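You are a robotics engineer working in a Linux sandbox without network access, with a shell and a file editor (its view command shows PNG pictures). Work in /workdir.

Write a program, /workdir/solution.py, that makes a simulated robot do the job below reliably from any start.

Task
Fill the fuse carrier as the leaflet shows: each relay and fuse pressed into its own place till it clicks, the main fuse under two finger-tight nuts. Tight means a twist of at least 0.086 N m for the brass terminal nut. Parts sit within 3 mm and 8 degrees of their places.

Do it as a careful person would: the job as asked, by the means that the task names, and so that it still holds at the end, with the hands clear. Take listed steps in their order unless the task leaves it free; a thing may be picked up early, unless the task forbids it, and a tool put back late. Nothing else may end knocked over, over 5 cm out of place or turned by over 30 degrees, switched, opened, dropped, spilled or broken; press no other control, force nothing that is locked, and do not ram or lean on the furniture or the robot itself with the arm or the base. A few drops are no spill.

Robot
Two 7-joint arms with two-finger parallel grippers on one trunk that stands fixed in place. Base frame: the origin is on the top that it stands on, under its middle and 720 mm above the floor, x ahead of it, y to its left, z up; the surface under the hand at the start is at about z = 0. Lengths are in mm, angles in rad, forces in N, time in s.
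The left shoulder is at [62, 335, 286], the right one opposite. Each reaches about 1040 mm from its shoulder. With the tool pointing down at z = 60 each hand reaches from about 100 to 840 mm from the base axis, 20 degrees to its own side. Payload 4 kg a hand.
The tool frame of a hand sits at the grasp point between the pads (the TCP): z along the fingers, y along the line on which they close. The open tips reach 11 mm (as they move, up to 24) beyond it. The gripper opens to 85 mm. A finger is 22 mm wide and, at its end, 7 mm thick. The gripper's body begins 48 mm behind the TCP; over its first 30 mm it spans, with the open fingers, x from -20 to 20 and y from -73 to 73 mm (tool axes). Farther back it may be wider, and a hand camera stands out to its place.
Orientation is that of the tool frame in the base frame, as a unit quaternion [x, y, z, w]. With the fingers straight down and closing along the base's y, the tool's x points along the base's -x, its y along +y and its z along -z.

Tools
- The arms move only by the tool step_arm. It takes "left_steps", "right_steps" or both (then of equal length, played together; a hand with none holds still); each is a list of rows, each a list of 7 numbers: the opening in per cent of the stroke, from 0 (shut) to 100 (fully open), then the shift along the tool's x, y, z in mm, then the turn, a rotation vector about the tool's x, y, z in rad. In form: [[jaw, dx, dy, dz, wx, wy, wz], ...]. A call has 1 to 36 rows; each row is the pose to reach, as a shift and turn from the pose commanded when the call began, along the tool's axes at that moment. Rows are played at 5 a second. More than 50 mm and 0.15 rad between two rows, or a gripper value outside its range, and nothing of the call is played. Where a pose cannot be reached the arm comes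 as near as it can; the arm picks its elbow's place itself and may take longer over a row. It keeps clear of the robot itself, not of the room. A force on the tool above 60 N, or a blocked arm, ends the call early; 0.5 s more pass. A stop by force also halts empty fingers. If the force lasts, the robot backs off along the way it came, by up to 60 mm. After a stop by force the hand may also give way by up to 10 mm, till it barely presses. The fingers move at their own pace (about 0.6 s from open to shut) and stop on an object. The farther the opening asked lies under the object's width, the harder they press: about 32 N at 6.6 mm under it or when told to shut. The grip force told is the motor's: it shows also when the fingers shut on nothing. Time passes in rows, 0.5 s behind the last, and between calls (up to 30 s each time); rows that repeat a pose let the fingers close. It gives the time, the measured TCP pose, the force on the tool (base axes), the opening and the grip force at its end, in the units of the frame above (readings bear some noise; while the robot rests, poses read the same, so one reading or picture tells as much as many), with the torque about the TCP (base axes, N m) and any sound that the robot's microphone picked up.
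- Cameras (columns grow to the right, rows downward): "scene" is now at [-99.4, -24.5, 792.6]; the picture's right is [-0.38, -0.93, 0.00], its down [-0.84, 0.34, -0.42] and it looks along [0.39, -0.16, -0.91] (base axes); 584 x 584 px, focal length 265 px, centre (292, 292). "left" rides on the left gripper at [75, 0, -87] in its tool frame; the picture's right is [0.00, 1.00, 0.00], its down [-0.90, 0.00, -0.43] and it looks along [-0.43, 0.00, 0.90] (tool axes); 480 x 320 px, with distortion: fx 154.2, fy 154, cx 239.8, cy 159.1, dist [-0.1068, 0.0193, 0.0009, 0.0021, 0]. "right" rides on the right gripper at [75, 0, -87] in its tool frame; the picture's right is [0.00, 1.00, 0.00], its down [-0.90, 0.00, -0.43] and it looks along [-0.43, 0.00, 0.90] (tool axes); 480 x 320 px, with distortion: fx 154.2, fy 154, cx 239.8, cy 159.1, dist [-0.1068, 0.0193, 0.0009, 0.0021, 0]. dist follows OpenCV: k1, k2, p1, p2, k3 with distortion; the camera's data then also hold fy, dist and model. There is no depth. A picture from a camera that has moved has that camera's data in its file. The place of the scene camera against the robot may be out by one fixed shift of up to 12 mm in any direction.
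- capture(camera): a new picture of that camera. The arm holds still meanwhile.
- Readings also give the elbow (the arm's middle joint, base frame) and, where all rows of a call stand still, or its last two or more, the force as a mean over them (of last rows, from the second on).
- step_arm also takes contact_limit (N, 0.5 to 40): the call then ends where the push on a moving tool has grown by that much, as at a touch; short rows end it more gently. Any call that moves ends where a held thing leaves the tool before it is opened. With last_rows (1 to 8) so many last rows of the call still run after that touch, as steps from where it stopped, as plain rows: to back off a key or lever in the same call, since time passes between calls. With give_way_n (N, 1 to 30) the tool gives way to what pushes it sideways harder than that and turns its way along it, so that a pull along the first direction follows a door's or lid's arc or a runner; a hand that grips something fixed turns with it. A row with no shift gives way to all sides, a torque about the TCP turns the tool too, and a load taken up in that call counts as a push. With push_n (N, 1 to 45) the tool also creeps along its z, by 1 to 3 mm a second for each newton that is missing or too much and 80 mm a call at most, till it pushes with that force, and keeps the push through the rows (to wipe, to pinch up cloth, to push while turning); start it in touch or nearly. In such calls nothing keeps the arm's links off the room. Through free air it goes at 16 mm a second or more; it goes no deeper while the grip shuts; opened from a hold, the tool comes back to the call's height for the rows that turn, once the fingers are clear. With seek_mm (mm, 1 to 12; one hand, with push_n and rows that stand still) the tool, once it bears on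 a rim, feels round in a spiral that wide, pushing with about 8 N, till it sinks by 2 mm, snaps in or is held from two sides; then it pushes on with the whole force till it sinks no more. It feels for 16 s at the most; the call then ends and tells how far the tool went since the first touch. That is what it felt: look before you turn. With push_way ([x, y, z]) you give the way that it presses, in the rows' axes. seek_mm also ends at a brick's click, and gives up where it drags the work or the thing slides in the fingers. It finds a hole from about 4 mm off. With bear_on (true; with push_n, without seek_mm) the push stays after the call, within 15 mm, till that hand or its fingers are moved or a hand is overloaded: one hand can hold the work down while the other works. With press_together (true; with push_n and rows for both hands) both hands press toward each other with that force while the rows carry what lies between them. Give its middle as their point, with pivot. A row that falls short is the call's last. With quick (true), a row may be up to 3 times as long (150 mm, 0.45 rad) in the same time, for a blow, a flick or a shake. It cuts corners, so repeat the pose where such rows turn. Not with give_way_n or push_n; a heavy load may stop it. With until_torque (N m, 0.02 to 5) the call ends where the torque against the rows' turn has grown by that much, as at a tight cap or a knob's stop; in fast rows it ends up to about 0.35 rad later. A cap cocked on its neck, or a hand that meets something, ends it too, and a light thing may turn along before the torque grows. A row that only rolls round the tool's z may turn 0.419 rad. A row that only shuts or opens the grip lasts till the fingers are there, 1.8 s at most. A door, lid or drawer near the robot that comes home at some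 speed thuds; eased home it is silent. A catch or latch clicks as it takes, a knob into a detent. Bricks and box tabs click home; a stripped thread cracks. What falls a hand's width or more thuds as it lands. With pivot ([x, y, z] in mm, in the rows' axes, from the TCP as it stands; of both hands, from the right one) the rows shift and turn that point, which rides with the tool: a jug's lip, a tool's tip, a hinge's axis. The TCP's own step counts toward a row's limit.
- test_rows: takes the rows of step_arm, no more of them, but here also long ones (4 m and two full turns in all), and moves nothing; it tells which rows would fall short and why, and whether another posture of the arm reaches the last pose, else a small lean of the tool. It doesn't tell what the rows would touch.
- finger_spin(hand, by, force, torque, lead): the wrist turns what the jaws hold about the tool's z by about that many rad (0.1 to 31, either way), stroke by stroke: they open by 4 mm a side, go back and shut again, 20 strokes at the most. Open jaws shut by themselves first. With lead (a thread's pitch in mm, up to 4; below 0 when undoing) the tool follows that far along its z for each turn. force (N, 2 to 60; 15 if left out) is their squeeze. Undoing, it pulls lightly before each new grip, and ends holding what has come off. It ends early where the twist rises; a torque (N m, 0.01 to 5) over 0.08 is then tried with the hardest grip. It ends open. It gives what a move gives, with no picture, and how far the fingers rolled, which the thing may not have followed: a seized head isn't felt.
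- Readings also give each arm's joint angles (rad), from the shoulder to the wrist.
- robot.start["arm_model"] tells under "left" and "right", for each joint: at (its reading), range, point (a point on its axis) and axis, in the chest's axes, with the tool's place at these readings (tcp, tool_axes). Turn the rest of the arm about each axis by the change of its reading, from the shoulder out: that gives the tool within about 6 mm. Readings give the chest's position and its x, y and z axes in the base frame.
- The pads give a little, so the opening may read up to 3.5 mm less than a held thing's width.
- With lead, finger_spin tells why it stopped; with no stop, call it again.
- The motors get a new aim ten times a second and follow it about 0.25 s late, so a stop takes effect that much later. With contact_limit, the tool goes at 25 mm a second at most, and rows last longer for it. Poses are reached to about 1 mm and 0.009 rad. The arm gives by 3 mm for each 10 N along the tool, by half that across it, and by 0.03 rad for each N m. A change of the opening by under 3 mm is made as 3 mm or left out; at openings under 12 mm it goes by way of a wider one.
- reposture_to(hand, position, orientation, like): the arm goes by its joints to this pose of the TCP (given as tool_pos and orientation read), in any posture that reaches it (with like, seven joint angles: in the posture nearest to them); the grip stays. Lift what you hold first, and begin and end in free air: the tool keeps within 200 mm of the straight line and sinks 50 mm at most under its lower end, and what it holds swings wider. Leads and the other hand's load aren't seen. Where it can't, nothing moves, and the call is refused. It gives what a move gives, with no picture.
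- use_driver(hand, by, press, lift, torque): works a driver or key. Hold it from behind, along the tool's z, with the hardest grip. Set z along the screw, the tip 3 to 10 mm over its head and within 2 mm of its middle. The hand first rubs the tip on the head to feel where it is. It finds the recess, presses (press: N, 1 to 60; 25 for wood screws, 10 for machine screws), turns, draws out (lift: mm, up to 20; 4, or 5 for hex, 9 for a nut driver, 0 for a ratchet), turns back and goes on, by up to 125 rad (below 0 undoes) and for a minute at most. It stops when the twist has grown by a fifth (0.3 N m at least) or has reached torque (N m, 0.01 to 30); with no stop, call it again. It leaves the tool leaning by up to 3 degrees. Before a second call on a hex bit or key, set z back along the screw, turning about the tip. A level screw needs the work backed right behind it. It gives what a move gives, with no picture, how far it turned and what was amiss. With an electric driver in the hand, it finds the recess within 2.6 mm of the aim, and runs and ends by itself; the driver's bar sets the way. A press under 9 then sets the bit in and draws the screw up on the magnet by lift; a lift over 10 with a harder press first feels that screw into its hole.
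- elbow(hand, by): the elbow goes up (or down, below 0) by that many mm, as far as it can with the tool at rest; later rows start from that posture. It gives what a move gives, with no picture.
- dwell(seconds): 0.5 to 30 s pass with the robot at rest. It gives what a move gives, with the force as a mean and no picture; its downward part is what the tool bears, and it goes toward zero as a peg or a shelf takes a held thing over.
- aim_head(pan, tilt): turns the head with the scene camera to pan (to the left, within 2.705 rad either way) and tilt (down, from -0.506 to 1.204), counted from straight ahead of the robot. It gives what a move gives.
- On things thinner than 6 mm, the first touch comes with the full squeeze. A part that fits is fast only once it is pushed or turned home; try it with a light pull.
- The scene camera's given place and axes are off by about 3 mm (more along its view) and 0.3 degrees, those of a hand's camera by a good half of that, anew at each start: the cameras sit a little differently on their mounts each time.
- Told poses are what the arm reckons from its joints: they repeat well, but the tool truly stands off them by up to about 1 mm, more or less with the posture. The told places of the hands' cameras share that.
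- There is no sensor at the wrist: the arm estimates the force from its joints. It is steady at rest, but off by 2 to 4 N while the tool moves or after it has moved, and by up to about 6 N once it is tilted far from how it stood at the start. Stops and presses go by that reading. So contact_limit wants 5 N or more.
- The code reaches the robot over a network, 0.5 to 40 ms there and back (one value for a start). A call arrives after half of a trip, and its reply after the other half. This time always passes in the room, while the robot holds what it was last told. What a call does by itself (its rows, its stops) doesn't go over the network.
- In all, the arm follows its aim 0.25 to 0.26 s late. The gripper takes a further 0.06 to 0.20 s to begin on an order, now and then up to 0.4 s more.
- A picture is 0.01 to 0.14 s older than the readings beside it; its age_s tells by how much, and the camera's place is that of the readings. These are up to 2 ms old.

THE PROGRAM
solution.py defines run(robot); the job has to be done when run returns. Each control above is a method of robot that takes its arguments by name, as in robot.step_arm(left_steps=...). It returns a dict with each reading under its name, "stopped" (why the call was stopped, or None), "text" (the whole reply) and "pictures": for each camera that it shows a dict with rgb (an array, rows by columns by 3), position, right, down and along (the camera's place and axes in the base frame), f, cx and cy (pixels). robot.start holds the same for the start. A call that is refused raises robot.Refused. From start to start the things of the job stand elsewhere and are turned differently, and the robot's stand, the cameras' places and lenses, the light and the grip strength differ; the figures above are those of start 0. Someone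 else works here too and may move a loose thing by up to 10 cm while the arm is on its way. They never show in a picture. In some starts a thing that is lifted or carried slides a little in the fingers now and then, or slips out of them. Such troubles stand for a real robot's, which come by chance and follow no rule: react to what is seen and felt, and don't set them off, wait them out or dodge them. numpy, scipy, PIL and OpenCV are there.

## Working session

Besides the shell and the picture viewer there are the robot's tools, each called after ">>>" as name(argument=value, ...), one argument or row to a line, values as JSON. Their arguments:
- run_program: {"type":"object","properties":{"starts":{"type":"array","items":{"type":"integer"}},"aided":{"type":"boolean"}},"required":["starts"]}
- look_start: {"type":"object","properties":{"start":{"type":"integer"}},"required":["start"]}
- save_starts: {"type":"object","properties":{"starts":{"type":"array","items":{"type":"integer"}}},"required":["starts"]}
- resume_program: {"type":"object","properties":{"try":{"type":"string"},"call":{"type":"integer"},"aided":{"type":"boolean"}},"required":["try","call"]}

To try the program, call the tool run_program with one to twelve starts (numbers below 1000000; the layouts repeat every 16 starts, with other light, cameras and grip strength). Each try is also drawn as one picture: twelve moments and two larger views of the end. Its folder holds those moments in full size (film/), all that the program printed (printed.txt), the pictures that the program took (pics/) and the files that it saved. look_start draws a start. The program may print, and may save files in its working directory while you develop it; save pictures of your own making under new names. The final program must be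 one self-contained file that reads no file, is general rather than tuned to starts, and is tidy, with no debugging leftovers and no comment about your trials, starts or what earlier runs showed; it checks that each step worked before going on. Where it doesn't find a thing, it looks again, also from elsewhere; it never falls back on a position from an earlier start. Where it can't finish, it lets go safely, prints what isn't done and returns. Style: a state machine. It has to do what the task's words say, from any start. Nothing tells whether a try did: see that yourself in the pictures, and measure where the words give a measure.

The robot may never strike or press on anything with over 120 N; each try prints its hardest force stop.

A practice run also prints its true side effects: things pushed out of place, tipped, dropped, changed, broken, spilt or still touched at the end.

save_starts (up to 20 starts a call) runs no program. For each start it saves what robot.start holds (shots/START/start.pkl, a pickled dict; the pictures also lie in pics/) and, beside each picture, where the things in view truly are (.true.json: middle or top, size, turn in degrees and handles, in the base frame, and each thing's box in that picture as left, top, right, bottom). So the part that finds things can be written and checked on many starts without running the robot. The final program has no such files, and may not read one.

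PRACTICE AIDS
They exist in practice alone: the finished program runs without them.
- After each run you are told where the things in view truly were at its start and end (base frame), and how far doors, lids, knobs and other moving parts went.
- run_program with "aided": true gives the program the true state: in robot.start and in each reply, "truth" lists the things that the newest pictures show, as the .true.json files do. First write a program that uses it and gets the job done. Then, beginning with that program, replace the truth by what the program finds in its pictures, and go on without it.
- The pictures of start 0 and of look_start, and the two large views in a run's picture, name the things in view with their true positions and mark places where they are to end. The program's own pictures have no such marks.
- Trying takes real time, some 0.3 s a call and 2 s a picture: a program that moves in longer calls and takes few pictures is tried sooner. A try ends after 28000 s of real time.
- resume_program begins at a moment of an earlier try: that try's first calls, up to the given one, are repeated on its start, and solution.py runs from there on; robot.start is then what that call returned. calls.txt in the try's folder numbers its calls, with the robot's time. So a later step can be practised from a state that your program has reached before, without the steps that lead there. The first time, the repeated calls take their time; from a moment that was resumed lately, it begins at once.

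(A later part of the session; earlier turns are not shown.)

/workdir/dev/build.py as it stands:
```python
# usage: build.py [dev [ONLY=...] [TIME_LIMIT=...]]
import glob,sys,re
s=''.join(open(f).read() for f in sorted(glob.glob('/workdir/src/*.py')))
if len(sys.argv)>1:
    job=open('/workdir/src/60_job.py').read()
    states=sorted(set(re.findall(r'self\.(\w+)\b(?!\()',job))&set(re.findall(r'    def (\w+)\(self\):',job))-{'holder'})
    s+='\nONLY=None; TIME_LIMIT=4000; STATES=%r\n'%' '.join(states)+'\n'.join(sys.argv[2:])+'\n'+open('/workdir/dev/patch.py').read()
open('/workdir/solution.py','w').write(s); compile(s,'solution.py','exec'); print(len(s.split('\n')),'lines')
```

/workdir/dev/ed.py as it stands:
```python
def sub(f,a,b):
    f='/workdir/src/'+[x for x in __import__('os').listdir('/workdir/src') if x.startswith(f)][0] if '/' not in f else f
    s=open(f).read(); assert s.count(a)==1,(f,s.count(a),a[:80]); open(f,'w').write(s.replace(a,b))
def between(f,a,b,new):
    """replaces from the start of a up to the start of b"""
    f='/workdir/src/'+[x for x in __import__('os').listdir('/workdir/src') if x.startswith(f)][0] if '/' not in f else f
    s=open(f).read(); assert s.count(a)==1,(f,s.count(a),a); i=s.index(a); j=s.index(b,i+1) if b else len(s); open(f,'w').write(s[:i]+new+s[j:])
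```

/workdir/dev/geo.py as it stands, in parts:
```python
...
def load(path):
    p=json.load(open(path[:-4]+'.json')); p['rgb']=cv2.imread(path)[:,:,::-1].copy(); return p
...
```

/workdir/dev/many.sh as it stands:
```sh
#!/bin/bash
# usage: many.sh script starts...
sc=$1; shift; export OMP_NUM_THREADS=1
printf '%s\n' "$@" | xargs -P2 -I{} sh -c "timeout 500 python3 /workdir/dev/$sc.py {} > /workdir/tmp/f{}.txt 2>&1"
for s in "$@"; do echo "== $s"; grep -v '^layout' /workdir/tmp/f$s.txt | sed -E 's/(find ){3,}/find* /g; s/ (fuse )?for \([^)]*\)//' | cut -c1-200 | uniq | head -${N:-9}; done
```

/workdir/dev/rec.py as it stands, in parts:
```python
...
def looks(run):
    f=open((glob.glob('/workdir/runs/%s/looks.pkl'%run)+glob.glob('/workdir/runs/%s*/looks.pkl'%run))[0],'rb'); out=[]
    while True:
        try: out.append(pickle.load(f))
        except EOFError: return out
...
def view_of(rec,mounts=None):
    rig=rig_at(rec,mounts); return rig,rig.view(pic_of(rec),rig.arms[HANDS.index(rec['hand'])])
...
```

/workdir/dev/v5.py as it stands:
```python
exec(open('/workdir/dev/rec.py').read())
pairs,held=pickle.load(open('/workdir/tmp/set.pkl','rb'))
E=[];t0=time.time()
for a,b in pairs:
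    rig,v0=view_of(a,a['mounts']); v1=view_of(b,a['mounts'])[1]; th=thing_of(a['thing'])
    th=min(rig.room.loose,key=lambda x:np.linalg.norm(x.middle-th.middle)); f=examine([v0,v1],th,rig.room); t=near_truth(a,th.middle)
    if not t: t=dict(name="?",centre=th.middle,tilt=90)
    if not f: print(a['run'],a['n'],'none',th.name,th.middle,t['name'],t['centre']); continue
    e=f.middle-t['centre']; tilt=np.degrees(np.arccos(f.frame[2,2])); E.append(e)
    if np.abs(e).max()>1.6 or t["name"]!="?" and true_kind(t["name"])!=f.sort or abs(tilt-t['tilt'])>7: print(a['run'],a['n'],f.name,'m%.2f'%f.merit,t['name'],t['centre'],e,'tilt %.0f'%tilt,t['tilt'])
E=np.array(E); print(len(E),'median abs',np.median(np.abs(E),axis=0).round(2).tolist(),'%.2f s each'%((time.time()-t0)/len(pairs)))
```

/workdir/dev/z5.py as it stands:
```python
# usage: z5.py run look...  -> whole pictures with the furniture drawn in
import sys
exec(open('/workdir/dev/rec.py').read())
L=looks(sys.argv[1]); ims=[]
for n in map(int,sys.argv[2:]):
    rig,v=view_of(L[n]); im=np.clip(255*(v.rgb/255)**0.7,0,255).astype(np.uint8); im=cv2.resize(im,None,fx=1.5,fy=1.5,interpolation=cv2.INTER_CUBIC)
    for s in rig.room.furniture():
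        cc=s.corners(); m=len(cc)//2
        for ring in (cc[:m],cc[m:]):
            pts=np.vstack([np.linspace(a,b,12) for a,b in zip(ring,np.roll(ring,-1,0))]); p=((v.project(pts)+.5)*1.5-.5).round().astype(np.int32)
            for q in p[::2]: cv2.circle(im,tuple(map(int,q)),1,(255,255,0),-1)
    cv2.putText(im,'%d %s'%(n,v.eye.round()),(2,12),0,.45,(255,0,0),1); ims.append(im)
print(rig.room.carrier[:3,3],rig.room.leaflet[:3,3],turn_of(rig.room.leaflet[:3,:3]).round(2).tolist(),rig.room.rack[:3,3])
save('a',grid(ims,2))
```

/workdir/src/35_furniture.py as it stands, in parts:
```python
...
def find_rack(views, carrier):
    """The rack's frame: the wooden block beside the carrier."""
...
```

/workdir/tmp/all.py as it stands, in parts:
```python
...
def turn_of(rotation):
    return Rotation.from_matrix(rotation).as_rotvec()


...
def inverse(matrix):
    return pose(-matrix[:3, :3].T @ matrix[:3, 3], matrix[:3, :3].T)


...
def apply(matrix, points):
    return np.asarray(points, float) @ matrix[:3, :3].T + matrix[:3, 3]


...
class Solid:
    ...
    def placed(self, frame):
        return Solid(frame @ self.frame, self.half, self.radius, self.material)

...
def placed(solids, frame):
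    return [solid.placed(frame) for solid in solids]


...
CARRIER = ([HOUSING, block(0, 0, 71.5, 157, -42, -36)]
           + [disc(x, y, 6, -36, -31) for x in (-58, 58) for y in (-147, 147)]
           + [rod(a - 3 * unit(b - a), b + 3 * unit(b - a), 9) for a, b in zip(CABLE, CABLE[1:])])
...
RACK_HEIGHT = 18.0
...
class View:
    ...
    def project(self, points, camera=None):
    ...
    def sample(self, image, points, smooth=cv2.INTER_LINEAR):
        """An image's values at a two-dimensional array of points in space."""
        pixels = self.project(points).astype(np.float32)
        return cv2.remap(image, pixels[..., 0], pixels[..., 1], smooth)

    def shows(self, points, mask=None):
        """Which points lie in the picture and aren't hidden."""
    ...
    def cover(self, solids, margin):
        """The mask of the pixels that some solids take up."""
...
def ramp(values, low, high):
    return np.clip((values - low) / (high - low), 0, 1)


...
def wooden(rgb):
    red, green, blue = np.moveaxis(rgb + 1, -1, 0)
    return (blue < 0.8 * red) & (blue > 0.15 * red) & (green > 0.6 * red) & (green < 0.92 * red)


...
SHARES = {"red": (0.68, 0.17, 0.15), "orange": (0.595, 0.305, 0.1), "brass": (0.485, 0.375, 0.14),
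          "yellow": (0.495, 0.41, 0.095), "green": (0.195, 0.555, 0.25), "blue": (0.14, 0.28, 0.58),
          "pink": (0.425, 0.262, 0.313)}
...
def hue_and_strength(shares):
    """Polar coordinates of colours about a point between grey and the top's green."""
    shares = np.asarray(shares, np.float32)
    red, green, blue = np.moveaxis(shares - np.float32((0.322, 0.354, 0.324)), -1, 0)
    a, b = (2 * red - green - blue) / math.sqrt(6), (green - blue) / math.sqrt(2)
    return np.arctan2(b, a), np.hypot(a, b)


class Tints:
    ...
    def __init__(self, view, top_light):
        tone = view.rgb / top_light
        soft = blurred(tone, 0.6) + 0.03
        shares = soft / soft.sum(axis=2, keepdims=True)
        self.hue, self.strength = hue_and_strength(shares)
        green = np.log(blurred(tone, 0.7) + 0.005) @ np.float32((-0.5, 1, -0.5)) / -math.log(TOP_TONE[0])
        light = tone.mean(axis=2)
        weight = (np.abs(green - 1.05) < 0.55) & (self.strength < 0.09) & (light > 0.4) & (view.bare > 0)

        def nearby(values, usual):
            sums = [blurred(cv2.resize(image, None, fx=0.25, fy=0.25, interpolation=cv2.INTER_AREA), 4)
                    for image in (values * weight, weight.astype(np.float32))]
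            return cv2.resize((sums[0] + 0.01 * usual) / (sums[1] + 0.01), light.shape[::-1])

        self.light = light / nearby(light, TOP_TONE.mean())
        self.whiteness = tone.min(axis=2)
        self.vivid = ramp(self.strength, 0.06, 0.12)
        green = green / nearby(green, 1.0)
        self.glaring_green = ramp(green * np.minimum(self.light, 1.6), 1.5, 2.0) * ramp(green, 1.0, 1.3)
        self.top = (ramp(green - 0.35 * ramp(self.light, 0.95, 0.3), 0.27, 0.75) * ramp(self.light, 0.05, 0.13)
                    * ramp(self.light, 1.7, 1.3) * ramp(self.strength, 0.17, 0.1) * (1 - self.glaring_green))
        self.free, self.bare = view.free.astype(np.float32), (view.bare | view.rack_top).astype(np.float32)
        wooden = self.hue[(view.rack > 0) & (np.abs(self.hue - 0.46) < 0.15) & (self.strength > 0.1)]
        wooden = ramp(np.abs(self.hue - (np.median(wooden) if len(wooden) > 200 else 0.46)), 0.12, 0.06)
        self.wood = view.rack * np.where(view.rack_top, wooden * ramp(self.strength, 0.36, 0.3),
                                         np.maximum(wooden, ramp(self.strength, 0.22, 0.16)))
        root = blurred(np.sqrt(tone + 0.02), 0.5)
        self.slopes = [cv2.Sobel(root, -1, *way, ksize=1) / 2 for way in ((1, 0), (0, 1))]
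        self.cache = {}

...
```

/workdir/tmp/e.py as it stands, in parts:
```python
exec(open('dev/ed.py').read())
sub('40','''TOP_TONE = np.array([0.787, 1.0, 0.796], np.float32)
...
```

View /workdir/tmp/a.png

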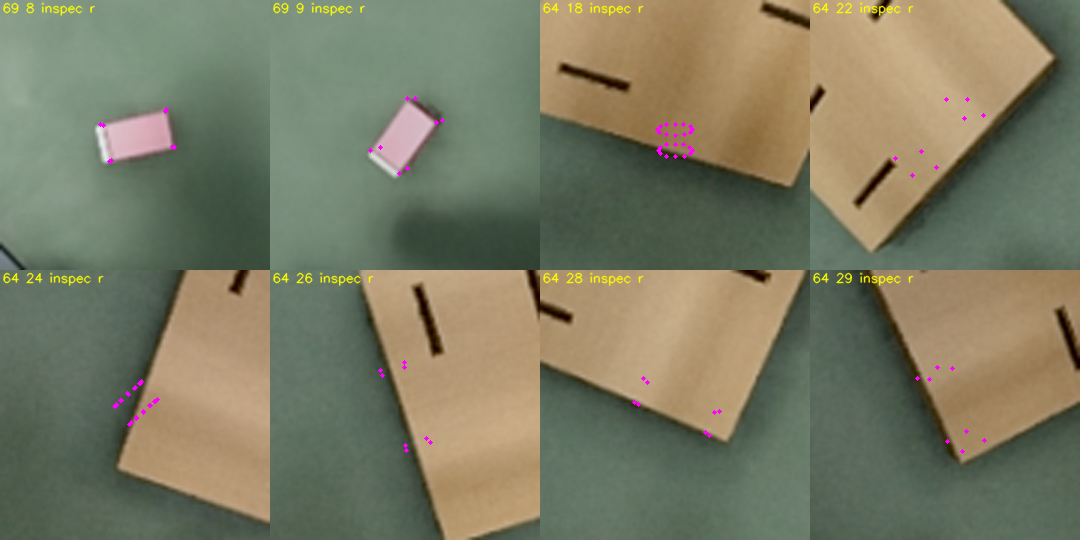

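```bash
cd /workdir; grep "examine" runs/023_start69/log.txt | head -3 | cut -c1-170; cat src/35_furniture.py | sed -n '/^def find_rack/,/^def /p'; grep -n "^RACK" src/15_shapes.py; python3 - <<'E'
exec(open('/workdir/dev/rec.py').read())
L=looks('023_start69')
for n in (8,9):
    rig,v=view_of(L[n]); p=v.project(np.array([255,-43,12.])).round().astype(int); t=v.tints
    print(v.rgb[p[1],p[0]],'str',t.strength[p[1],p[0]].round(3),'hue',t.hue[p[1],p[0]].round(2),hue_and_strength(SHARES['pink']),'light',t.light[p[1],p[0]], L[n]['picture']['rgb'].shape)
E
python3 dev/z5.py 023_start64 18 22
```

```text
  52.6   examine red blade fuse [ 422.3 -178.5    4.5] -> red blade fuse m0.58 at [ 422.7 -177.5    4.5] z[0.54, -0.84, 0.0] |  err [ 0.7  0.5 -0.5] yaw -57.0 tilt 90
  59.3   examine pink cartridge fuse [255.2 -41.8   6. ] -> None
  84.2   examine red main fuse [ 385.8 -553.8    6.5] -> red main fuse m1.03 at [ 385.6 -555.5    6.5] z[0.0, 0.0, 1.0] |  err [ 0.6  0.5 -0.5] yaw -130.0 tilt 0
def find_rack(views, carrier):
    """The rack's frame: the wooden block beside the carrier."""
    step = 1.0 if min(view.eye[2] for view in views) < 500 else 2.0
    x, y = np.arange(-70, 70.1, step), np.arange(-96, 96.1, step)
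    inner = np.outer(soft_box(x, RACK.half[0], 1.5), soft_box(y, RACK.half[1], 1.5))
    template = ((2 * inner - 1) / inner.sum()).astype(np.float32)
    woods = [wooden(view.rgb).astype(np.float32) for view in views]

    def score_map(grid):
        seen = np.array([view.shows(grid) for view in views])
        wood = np.array([view.sample(image, grid) for view, image in zip(views, woods)])
        votes = (2 * np.where(seen, wood, 1).min(axis=0) - 1) * seen.any(axis=0)
        return cv2.matchTemplate(votes.astype(np.float32), template, cv2.TM_CCORR)

    level = moved(carrier, Z * (RACK_HEIGHT - CARRIER_HEIGHT))
    score, frame = best_match([level], np.arange(-220, 220, step), np.arange(-480, 480, step), x, y, score_map)
    if score < 0.25:
        return None
    frames = [twisted(frame, Z * yaw) for yaw in np.radians(np.arange(-12, 12.1, 1))]
    return best_match(frames, np.arange(-90, 90, step), np.arange(-116, 116, step), x, y, score_map)[1]


def openings_in(view, carrier, reach):
120:RACK = block(0, 0, 56.5, 83, -18, 0)
121:RACK_HEIGHT = 18.0
[205.4 154.  166.8] str 0.091 hue -0.44 (np.float32(-0.42620248), np.float32(0.13854241)) light 2.0618172 (173873,)
[197.1 154.  165.6] str 0.08 hue -0.48 (np.float32(-0.42620248), np.float32(0.13854241)) light 1.9668355 (175712,)
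[ 272.  -173.9   42. ] [ 526.  -100.4    0. ] [0.0, 0.0, 0.07] [ 257.2 -431.9   18. ]
```

View /workdir/tmp/a.png

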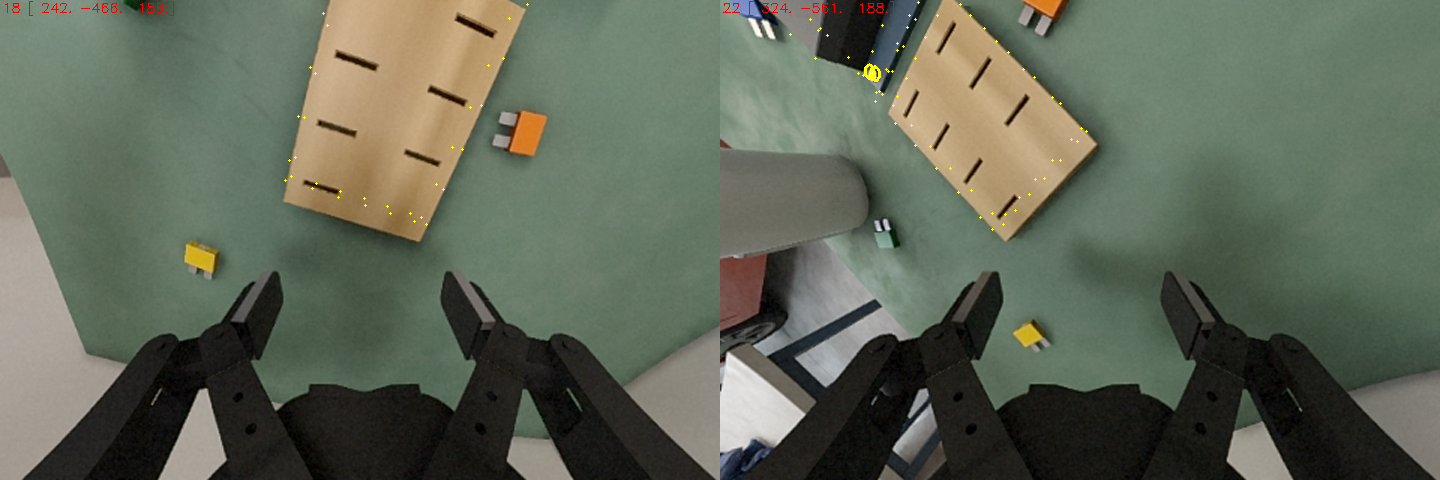

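```bash
cd /workdir; grep -n -A8 "^def wooden" src/35_furniture.py; python3 - <<'E'
exec(open('dev/ed.py').read())
sub('40',"        self.vivid = ramp(self.strength, 0.06, 0.12)\n","        self.vivid = ramp(self.strength * (1 + 0.4 * ramp(self.light, 1.3, 1.9)), 0.06, 0.12)     # glare pales a colour\n")
E
cat > dev/a12.py <<'E'
exec(open('/workdir/dev/rec.py').read())
import os
if not os.path.exists('/workdir/tmp/calib.pkl'):
    C=[]
    for f in sorted(glob.glob('/workdir/runs/0*/looks.pkl')):
        run=f.split('/')[-2]
        if run<'018': continue
        fh=open(f,'rb'); L=[]
        try:
            for k in range(7): L.append(pickle.load(fh))
        except EOFError: continue
        if L[5]['state']=='calibrate' and L[6]['state']!='calibrate': C.append((run,L))
    pickle.dump(C,open('/workdir/tmp/calib.pkl','wb'))
out=[]
for run,L in pickle.load(open('/workdir/tmp/calib.pkl','rb')):
    mounts=[a[0] for a in L[6]['arms']]; c=L[6]['room'][1]
    views=[view_of(r,mounts)[1] for r in L[:6]]; r=find_rack(views,c)
    out.append('%s %s'%(run[9:],None if r is None else (apply(inverse(c),r[:3,3])[:2]-(-18,-273)).round().astype(int).tolist()+[int(np.degrees(turn_of(r[:3,:3])[2]))]))
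print('; '.join(out))
E
python3 dev/a12.py
```

```text
72:def wooden(rgb):
73-    red, green, blue = np.moveaxis(rgb + 1, -1, 0)
74-    return (blue < 0.8 * red) & (blue > 0.15 * red) & (green > 0.6 * red) & (green < 0.92 * red)
75-
76-
77-def find_rack(views, carrier):
78-    """The rack's frame: the wooden block beside the carrier."""
79-    step = 1.0 if min(view.eye[2] for view in views) < 500 else 2.0
80-    x, y = np.arange(-70, 70.1, step), np.arange(-96, 96.1, step)
19 [3, 9, 0]; 25 [3, 8, 0]; 26 [3, 7, -1]; 27 [5, 2, 0]; 28 [3, 8, 0]; 29 [4, 8, 0]; 30 [4, 14, 0]; 31 [3, 9, 1]; 33 [3, 10, 0]; 36 [3, 3, 0]; 38 [3, 3, -1]; 40 [4, 7, 0]; 104 [3, 8, 0]; 24 [3, 7, 0]; 40 [4, 7, 0]; 56 [3, 7, 0]; 72 [3, 8, 0]; 8 [4, 10, 0]; 88 [4, 8, 0]; 120 [3, 7, 0]; 39 [4, -1, 0]; 41 [3, 9, 0]; 43 [5, 1, 0]; 44 [3, -1, 0]; 47 [4, 9, 0]; 48 [3, -1, 0]; 49 [4, 6, 0]; 50 [3, 5, 0]; 52 [4, 4, 0]; 53 [4, 7, 0]; 54 [3, 7, 0]; 39 [4, -1, 0]; 43 [5, 1, 0]; 52 [4, 4, 0]; 43 [5, 1, 0]; 52 [4, 5, 0]; 51 [3, 8, 0]; 58 [3, 6, 0]; 59 [4, 2, 0]; 61 [3, 9, 0]; 62 [3, 11, 0]; 63 [4, 7, -1]; 64 [4, 16, 0]; 65 [3, 9, -1]; 66 [3, 5, 0]; 68 [4, 0, 0]; 69 [4, 2, 0]; 70 [4, 3, 0]
```

```bash
cd /workdir; python3 - <<'E'
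exec(open('dev/ed.py').read())
sub('35','''    woods = [wooden(view.rgb).astype(np.float32) for view in views]

    def score_map(grid):
        seen = np.array([view.shows(grid) for view in views])
        wood = np.array([view.sample(image, grid) for view, image in zip(views, woods)])
''','''    sights = [(view, wooden(view.rgb).astype(np.float32), view.free > view.cover(placed(CARRIER, carrier), 2), Z * depth)
              for view in views for depth in (0, RACK_HEIGHT)]

    def score_map(grid):
        seen = np.array([view.shows(grid - down, mask) for view, _, mask, down in sights])
        wood = np.array([view.sample(image, grid - down) for view, image, _, down in sights])
''')
E
python3 dev/a12.py
```

```text
19 [3, -3, -1]; 25 [3, -3, 0]; 26 [3, -4, 0]; 27 [2, -3, 0]; 28 [3, -3, 0]; 29 [3, -4, 0]; 30 [3, -5, 0]; 31 [3, -5, 0]; 33 [3, -3, 0]; 36 [3, -3, 0]; 38 [4, -4, 0]; 40 [3, -3, 0]; 104 [3, -1, 0]; 24 [3, -2, 0]; 40 [3, -4, 0]; 56 [4, -2, 0]; 72 [3, -2, 0]; 8 [3, -3, 0]; 88 [4, -3, 0]; 120 [3, -3, 0]; 39 [4, -4, 0]; 41 [3, -3, 0]; 43 [3, -3, 0]; 44 [4, -5, 0]; 47 [2, -4, -1]; 48 [4, -2, 0]; 49 [4, -3, 0]; 50 [3, -2, 0]; 52 [4, -3, 0]; 53 [3, -3, 0]; 54 [4, -3, 0]; 39 [4, -4, 0]; 43 [3, -3, 0]; 52 [4, -3, 0]; 43 [3, -3, 0]; 52 [4, -3, 0]; 51 [3, -3, 0]; 58 [3, -3, 0]; 59 [2, -4, 0]; 61 [3, -2, 0]; 62 [3, -4, 0]; 63 [3, -2, 0]; 64 [4, -5, 0]; 65 [3, -3, 0]; 66 [3, -2, 0]; 68 [3, -4, 0]; 69 [3, -4, 0]; 70 [4, -5, 0]
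```

```bash
cd /workdir; (python3 dev/s1.py all 2>&1 | tail -4 | cut -c1-250 > tmp/o1.txt; python3 dev/v5.py 2>&1 | cut -c1-150 | grep -v "brass terminal nut \[\|none black" > tmp/o2.txt ) & (N=14 dev/many.sh fake 4 2>&1 | cut -c1-200 > tmp/o3.txt); wait; cat tmp/o1.txt tmp/o2.txt tmp/o3.txt
```

```text
1052 12  no rack
76 [[ -6.   -9.  -13.5  -6.5]
 [  4.    3.5   2.    6. ]
 [ 10.   16.   14.   12. ]]
023_start51 50 pink cartridge fuse m0.88 pink cartridge fuse [181.0, 317.0, 6.0] [-1.6  0.   0. ] tilt 90 90
023_start51 70 green blade fuse m0.95 yellow blade fuse [91.0, -169.0, 5.0] [59.8 -2.6 -0.5] tilt 90 90
023_start51 72 green blade fuse m0.97 orange blade fuse [393.0, -44.0, 5.0] [17.1 73.6 -0.5] tilt 90 90
023_start51 134 green blade fuse m0.94 yellow blade fuse [223.0, -278.0, 5.0] [163.7  67.5  -0.5] tilt 90 90
023_start51 148 yellow blade fuse m1.01 yellow blade fuse [223.0, -278.0, 5.0] [-1.7 -0.5 -0.5] tilt 90 90
023_start58 6 orange blade fuse m1.04 orange blade fuse [376.0, -77.0, 5.0] [-0.6 -1.9 -0.5] tilt 90 90
023_start58 36 grey relay m0.84 grey relay [94.0, 195.0, 14.0] [ 0.3 -1.7  0. ] tilt 90 90
023_start58 78 green blade fuse m0.95 orange blade fuse [376.0, -77.0, 5.0] [28.9 61.3 -0.5] tilt 90 90
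023_start58 85 yellow blade fuse m1.03 yellow blade fuse [405.0, -197.0, 5.0] [-0.2 -1.6 -0.5] tilt 90 90
023_start58 122 green blade fuse m0.96 green blade fuse [93.0, 112.0, 5.0] [-0.2 -2.3 -0.5] tilt 90 90
023_start59 31 grey relay m0.65 grey relay [37.0, 184.0, 14.0] [0.9 1.6 0. ] tilt 90 90
023_start59 97 yellow blade fuse m0.96 yellow blade fuse [177.0, 32.0, 47.0] [-12.1   1.5   1. ] tilt 90 90
023_start59 114 yellow blade fuse m0.97 yellow blade fuse [138.0, 34.0, 46.0] [ -3.  -35.6   1. ] tilt 91 0
023_start59 174 blue blade fuse m0.49 blue blade fuse [179.0, -201.0, 5.0] [ 1.7 10.5  3.6] tilt 103 90
023_start59 191 none yellow blade fuse [131.8  30.3  59.1] yellow blade fuse [139.0, 34.0, 47.0]
023_start59 194 none yellow blade fuse [320.4  90.2  16.2] yellow blade fuse [292.0, 67.0, 5.0]
023_start62 26 black relay m0.93 black relay [411.0, -46.0, 14.0] [ 1.7 -0.2  0. ] tilt 90 90
023_start62 42 black relay m0.81 black relay [448.0, 38.0, 14.0] [1.9 0.4 0. ] tilt 90 90
023_start62 56 pink cartridge fuse m0.95 pink cartridge fuse [150.0, -114.0, 6.0] [ 1.7 -1.6  0. ] tilt 90 90
023_start63 98 orange blade fuse m0.79 orange blade fuse [313.0, -231.0, 11.0] [0.5 0.9 0.9] tilt 100 90
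023_start64 6 red main fuse m1.07 main fuse [441.0, -341.0, 7.0] [-1.9  0.1 -0.5] tilt 0 0
023_start64 18 orange blade fuse m0.48 orange blade fuse [353.0, -427.0, 5.0] [-101.4  -92.8   14.5] tilt 14 90
023_start64 22 brass nut m0.52 orange blade fuse [353.0, -427.0, 5.0] [ -63.6 -104.     3.5] tilt 90 90
023_start64 24 orange blade fuse m0.62 orange blade fuse [353.0, -427.0, 5.0] [-129.1  -99.1   11.7] tilt 14 90
023_start64 26 orange blade fuse m0.66 orange blade fuse [353.0, -427.0, 5.0] [-85.2 -98.7  12.1] tilt 0 90
023_start64 28 orange blade fuse m0.65 orange blade fuse [353.0, -427.0, 5.0] [-63.6 -99.9  12.1] tilt 0 90
023_start65 47 pink cartridge fuse m0.90 pink cartridge fuse [86.0, 126.0, 6.0] [1.9 2.1 0. ] tilt 90 90
023_start66 97 orange blade fuse m1.03 orange blade fuse [372.0, -138.0, 5.0] [-0.8  1.8 -0.5] tilt 90 90
023_start66 103 none orange blade fuse [ 335.4 -111.6   46.5] blue relay [313.0, -133.0, 50.0]
023_start68 129 green blade fuse m0.90 blue blade fuse [239.0, -308.0, 46.0] [-50.8  -3.6 -38.2] tilt 89 0
023_start68 131 green blade fuse m0.89 green cartridge fuse [273.0, -155.0, 41.0] [ 16.7 149.  -36.5] tilt 90 0
023_start69 130 yellow blade fuse m0.98 yellow blade fuse [197.0, -430.0, 9.0] [-1.2 -0.1 -0.6] tilt 99 107
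023_start70 11 yellow blade fuse m0.99 yellow blade fuse [351.0, -227.0, 10.0] [ 0.1  0.2 -0.4] tilt 101 109
023_start70 17 orange blade fuse m0.97 orange blade fuse [270.0, -238.0, 6.0] [ 1.  -0.1 -0.3] tilt 84 95
023_start70 56 black relay m0.75 grey relay [457.0, 7.0, 14.0] [-0.8  0.7 -1. ] tilt 90 90
023_start70 257 green cartridge fuse m0.85 green cartridge fuse [153.0, 57.0, 6.0] [ 1.9 -0.4  0. ] tilt 90 90
328 median abs [0.53, 0.44, 0.5] 0.35 s each
== 4
  11 yellow blade find inspect pick carry(r) park inspect pick carry(r) hand_over carry(r) hand_over carry(l) line_up sim 130 cpu 9.7
  15 blue blade find inspect pick carry(l) park inspect pick carry(r) hand_over carry(l) line_up sim 128 cpu 5.2
The carrier is filled.
  sim 1852 cpu 71 284
```

```bash
cd /workdir; rm -rf tmp/src_024; cp -r src tmp/src_024; python3 dev/build.py dev TIME_LIMIT=3600; python3 -m pyflakes solution.py 2>&1 | head; df -h . | tail -1
```

```text
2735 lines
python3.13: No module named pyflakes
/dev/vda        252G  7.0G   75G   9% /
```

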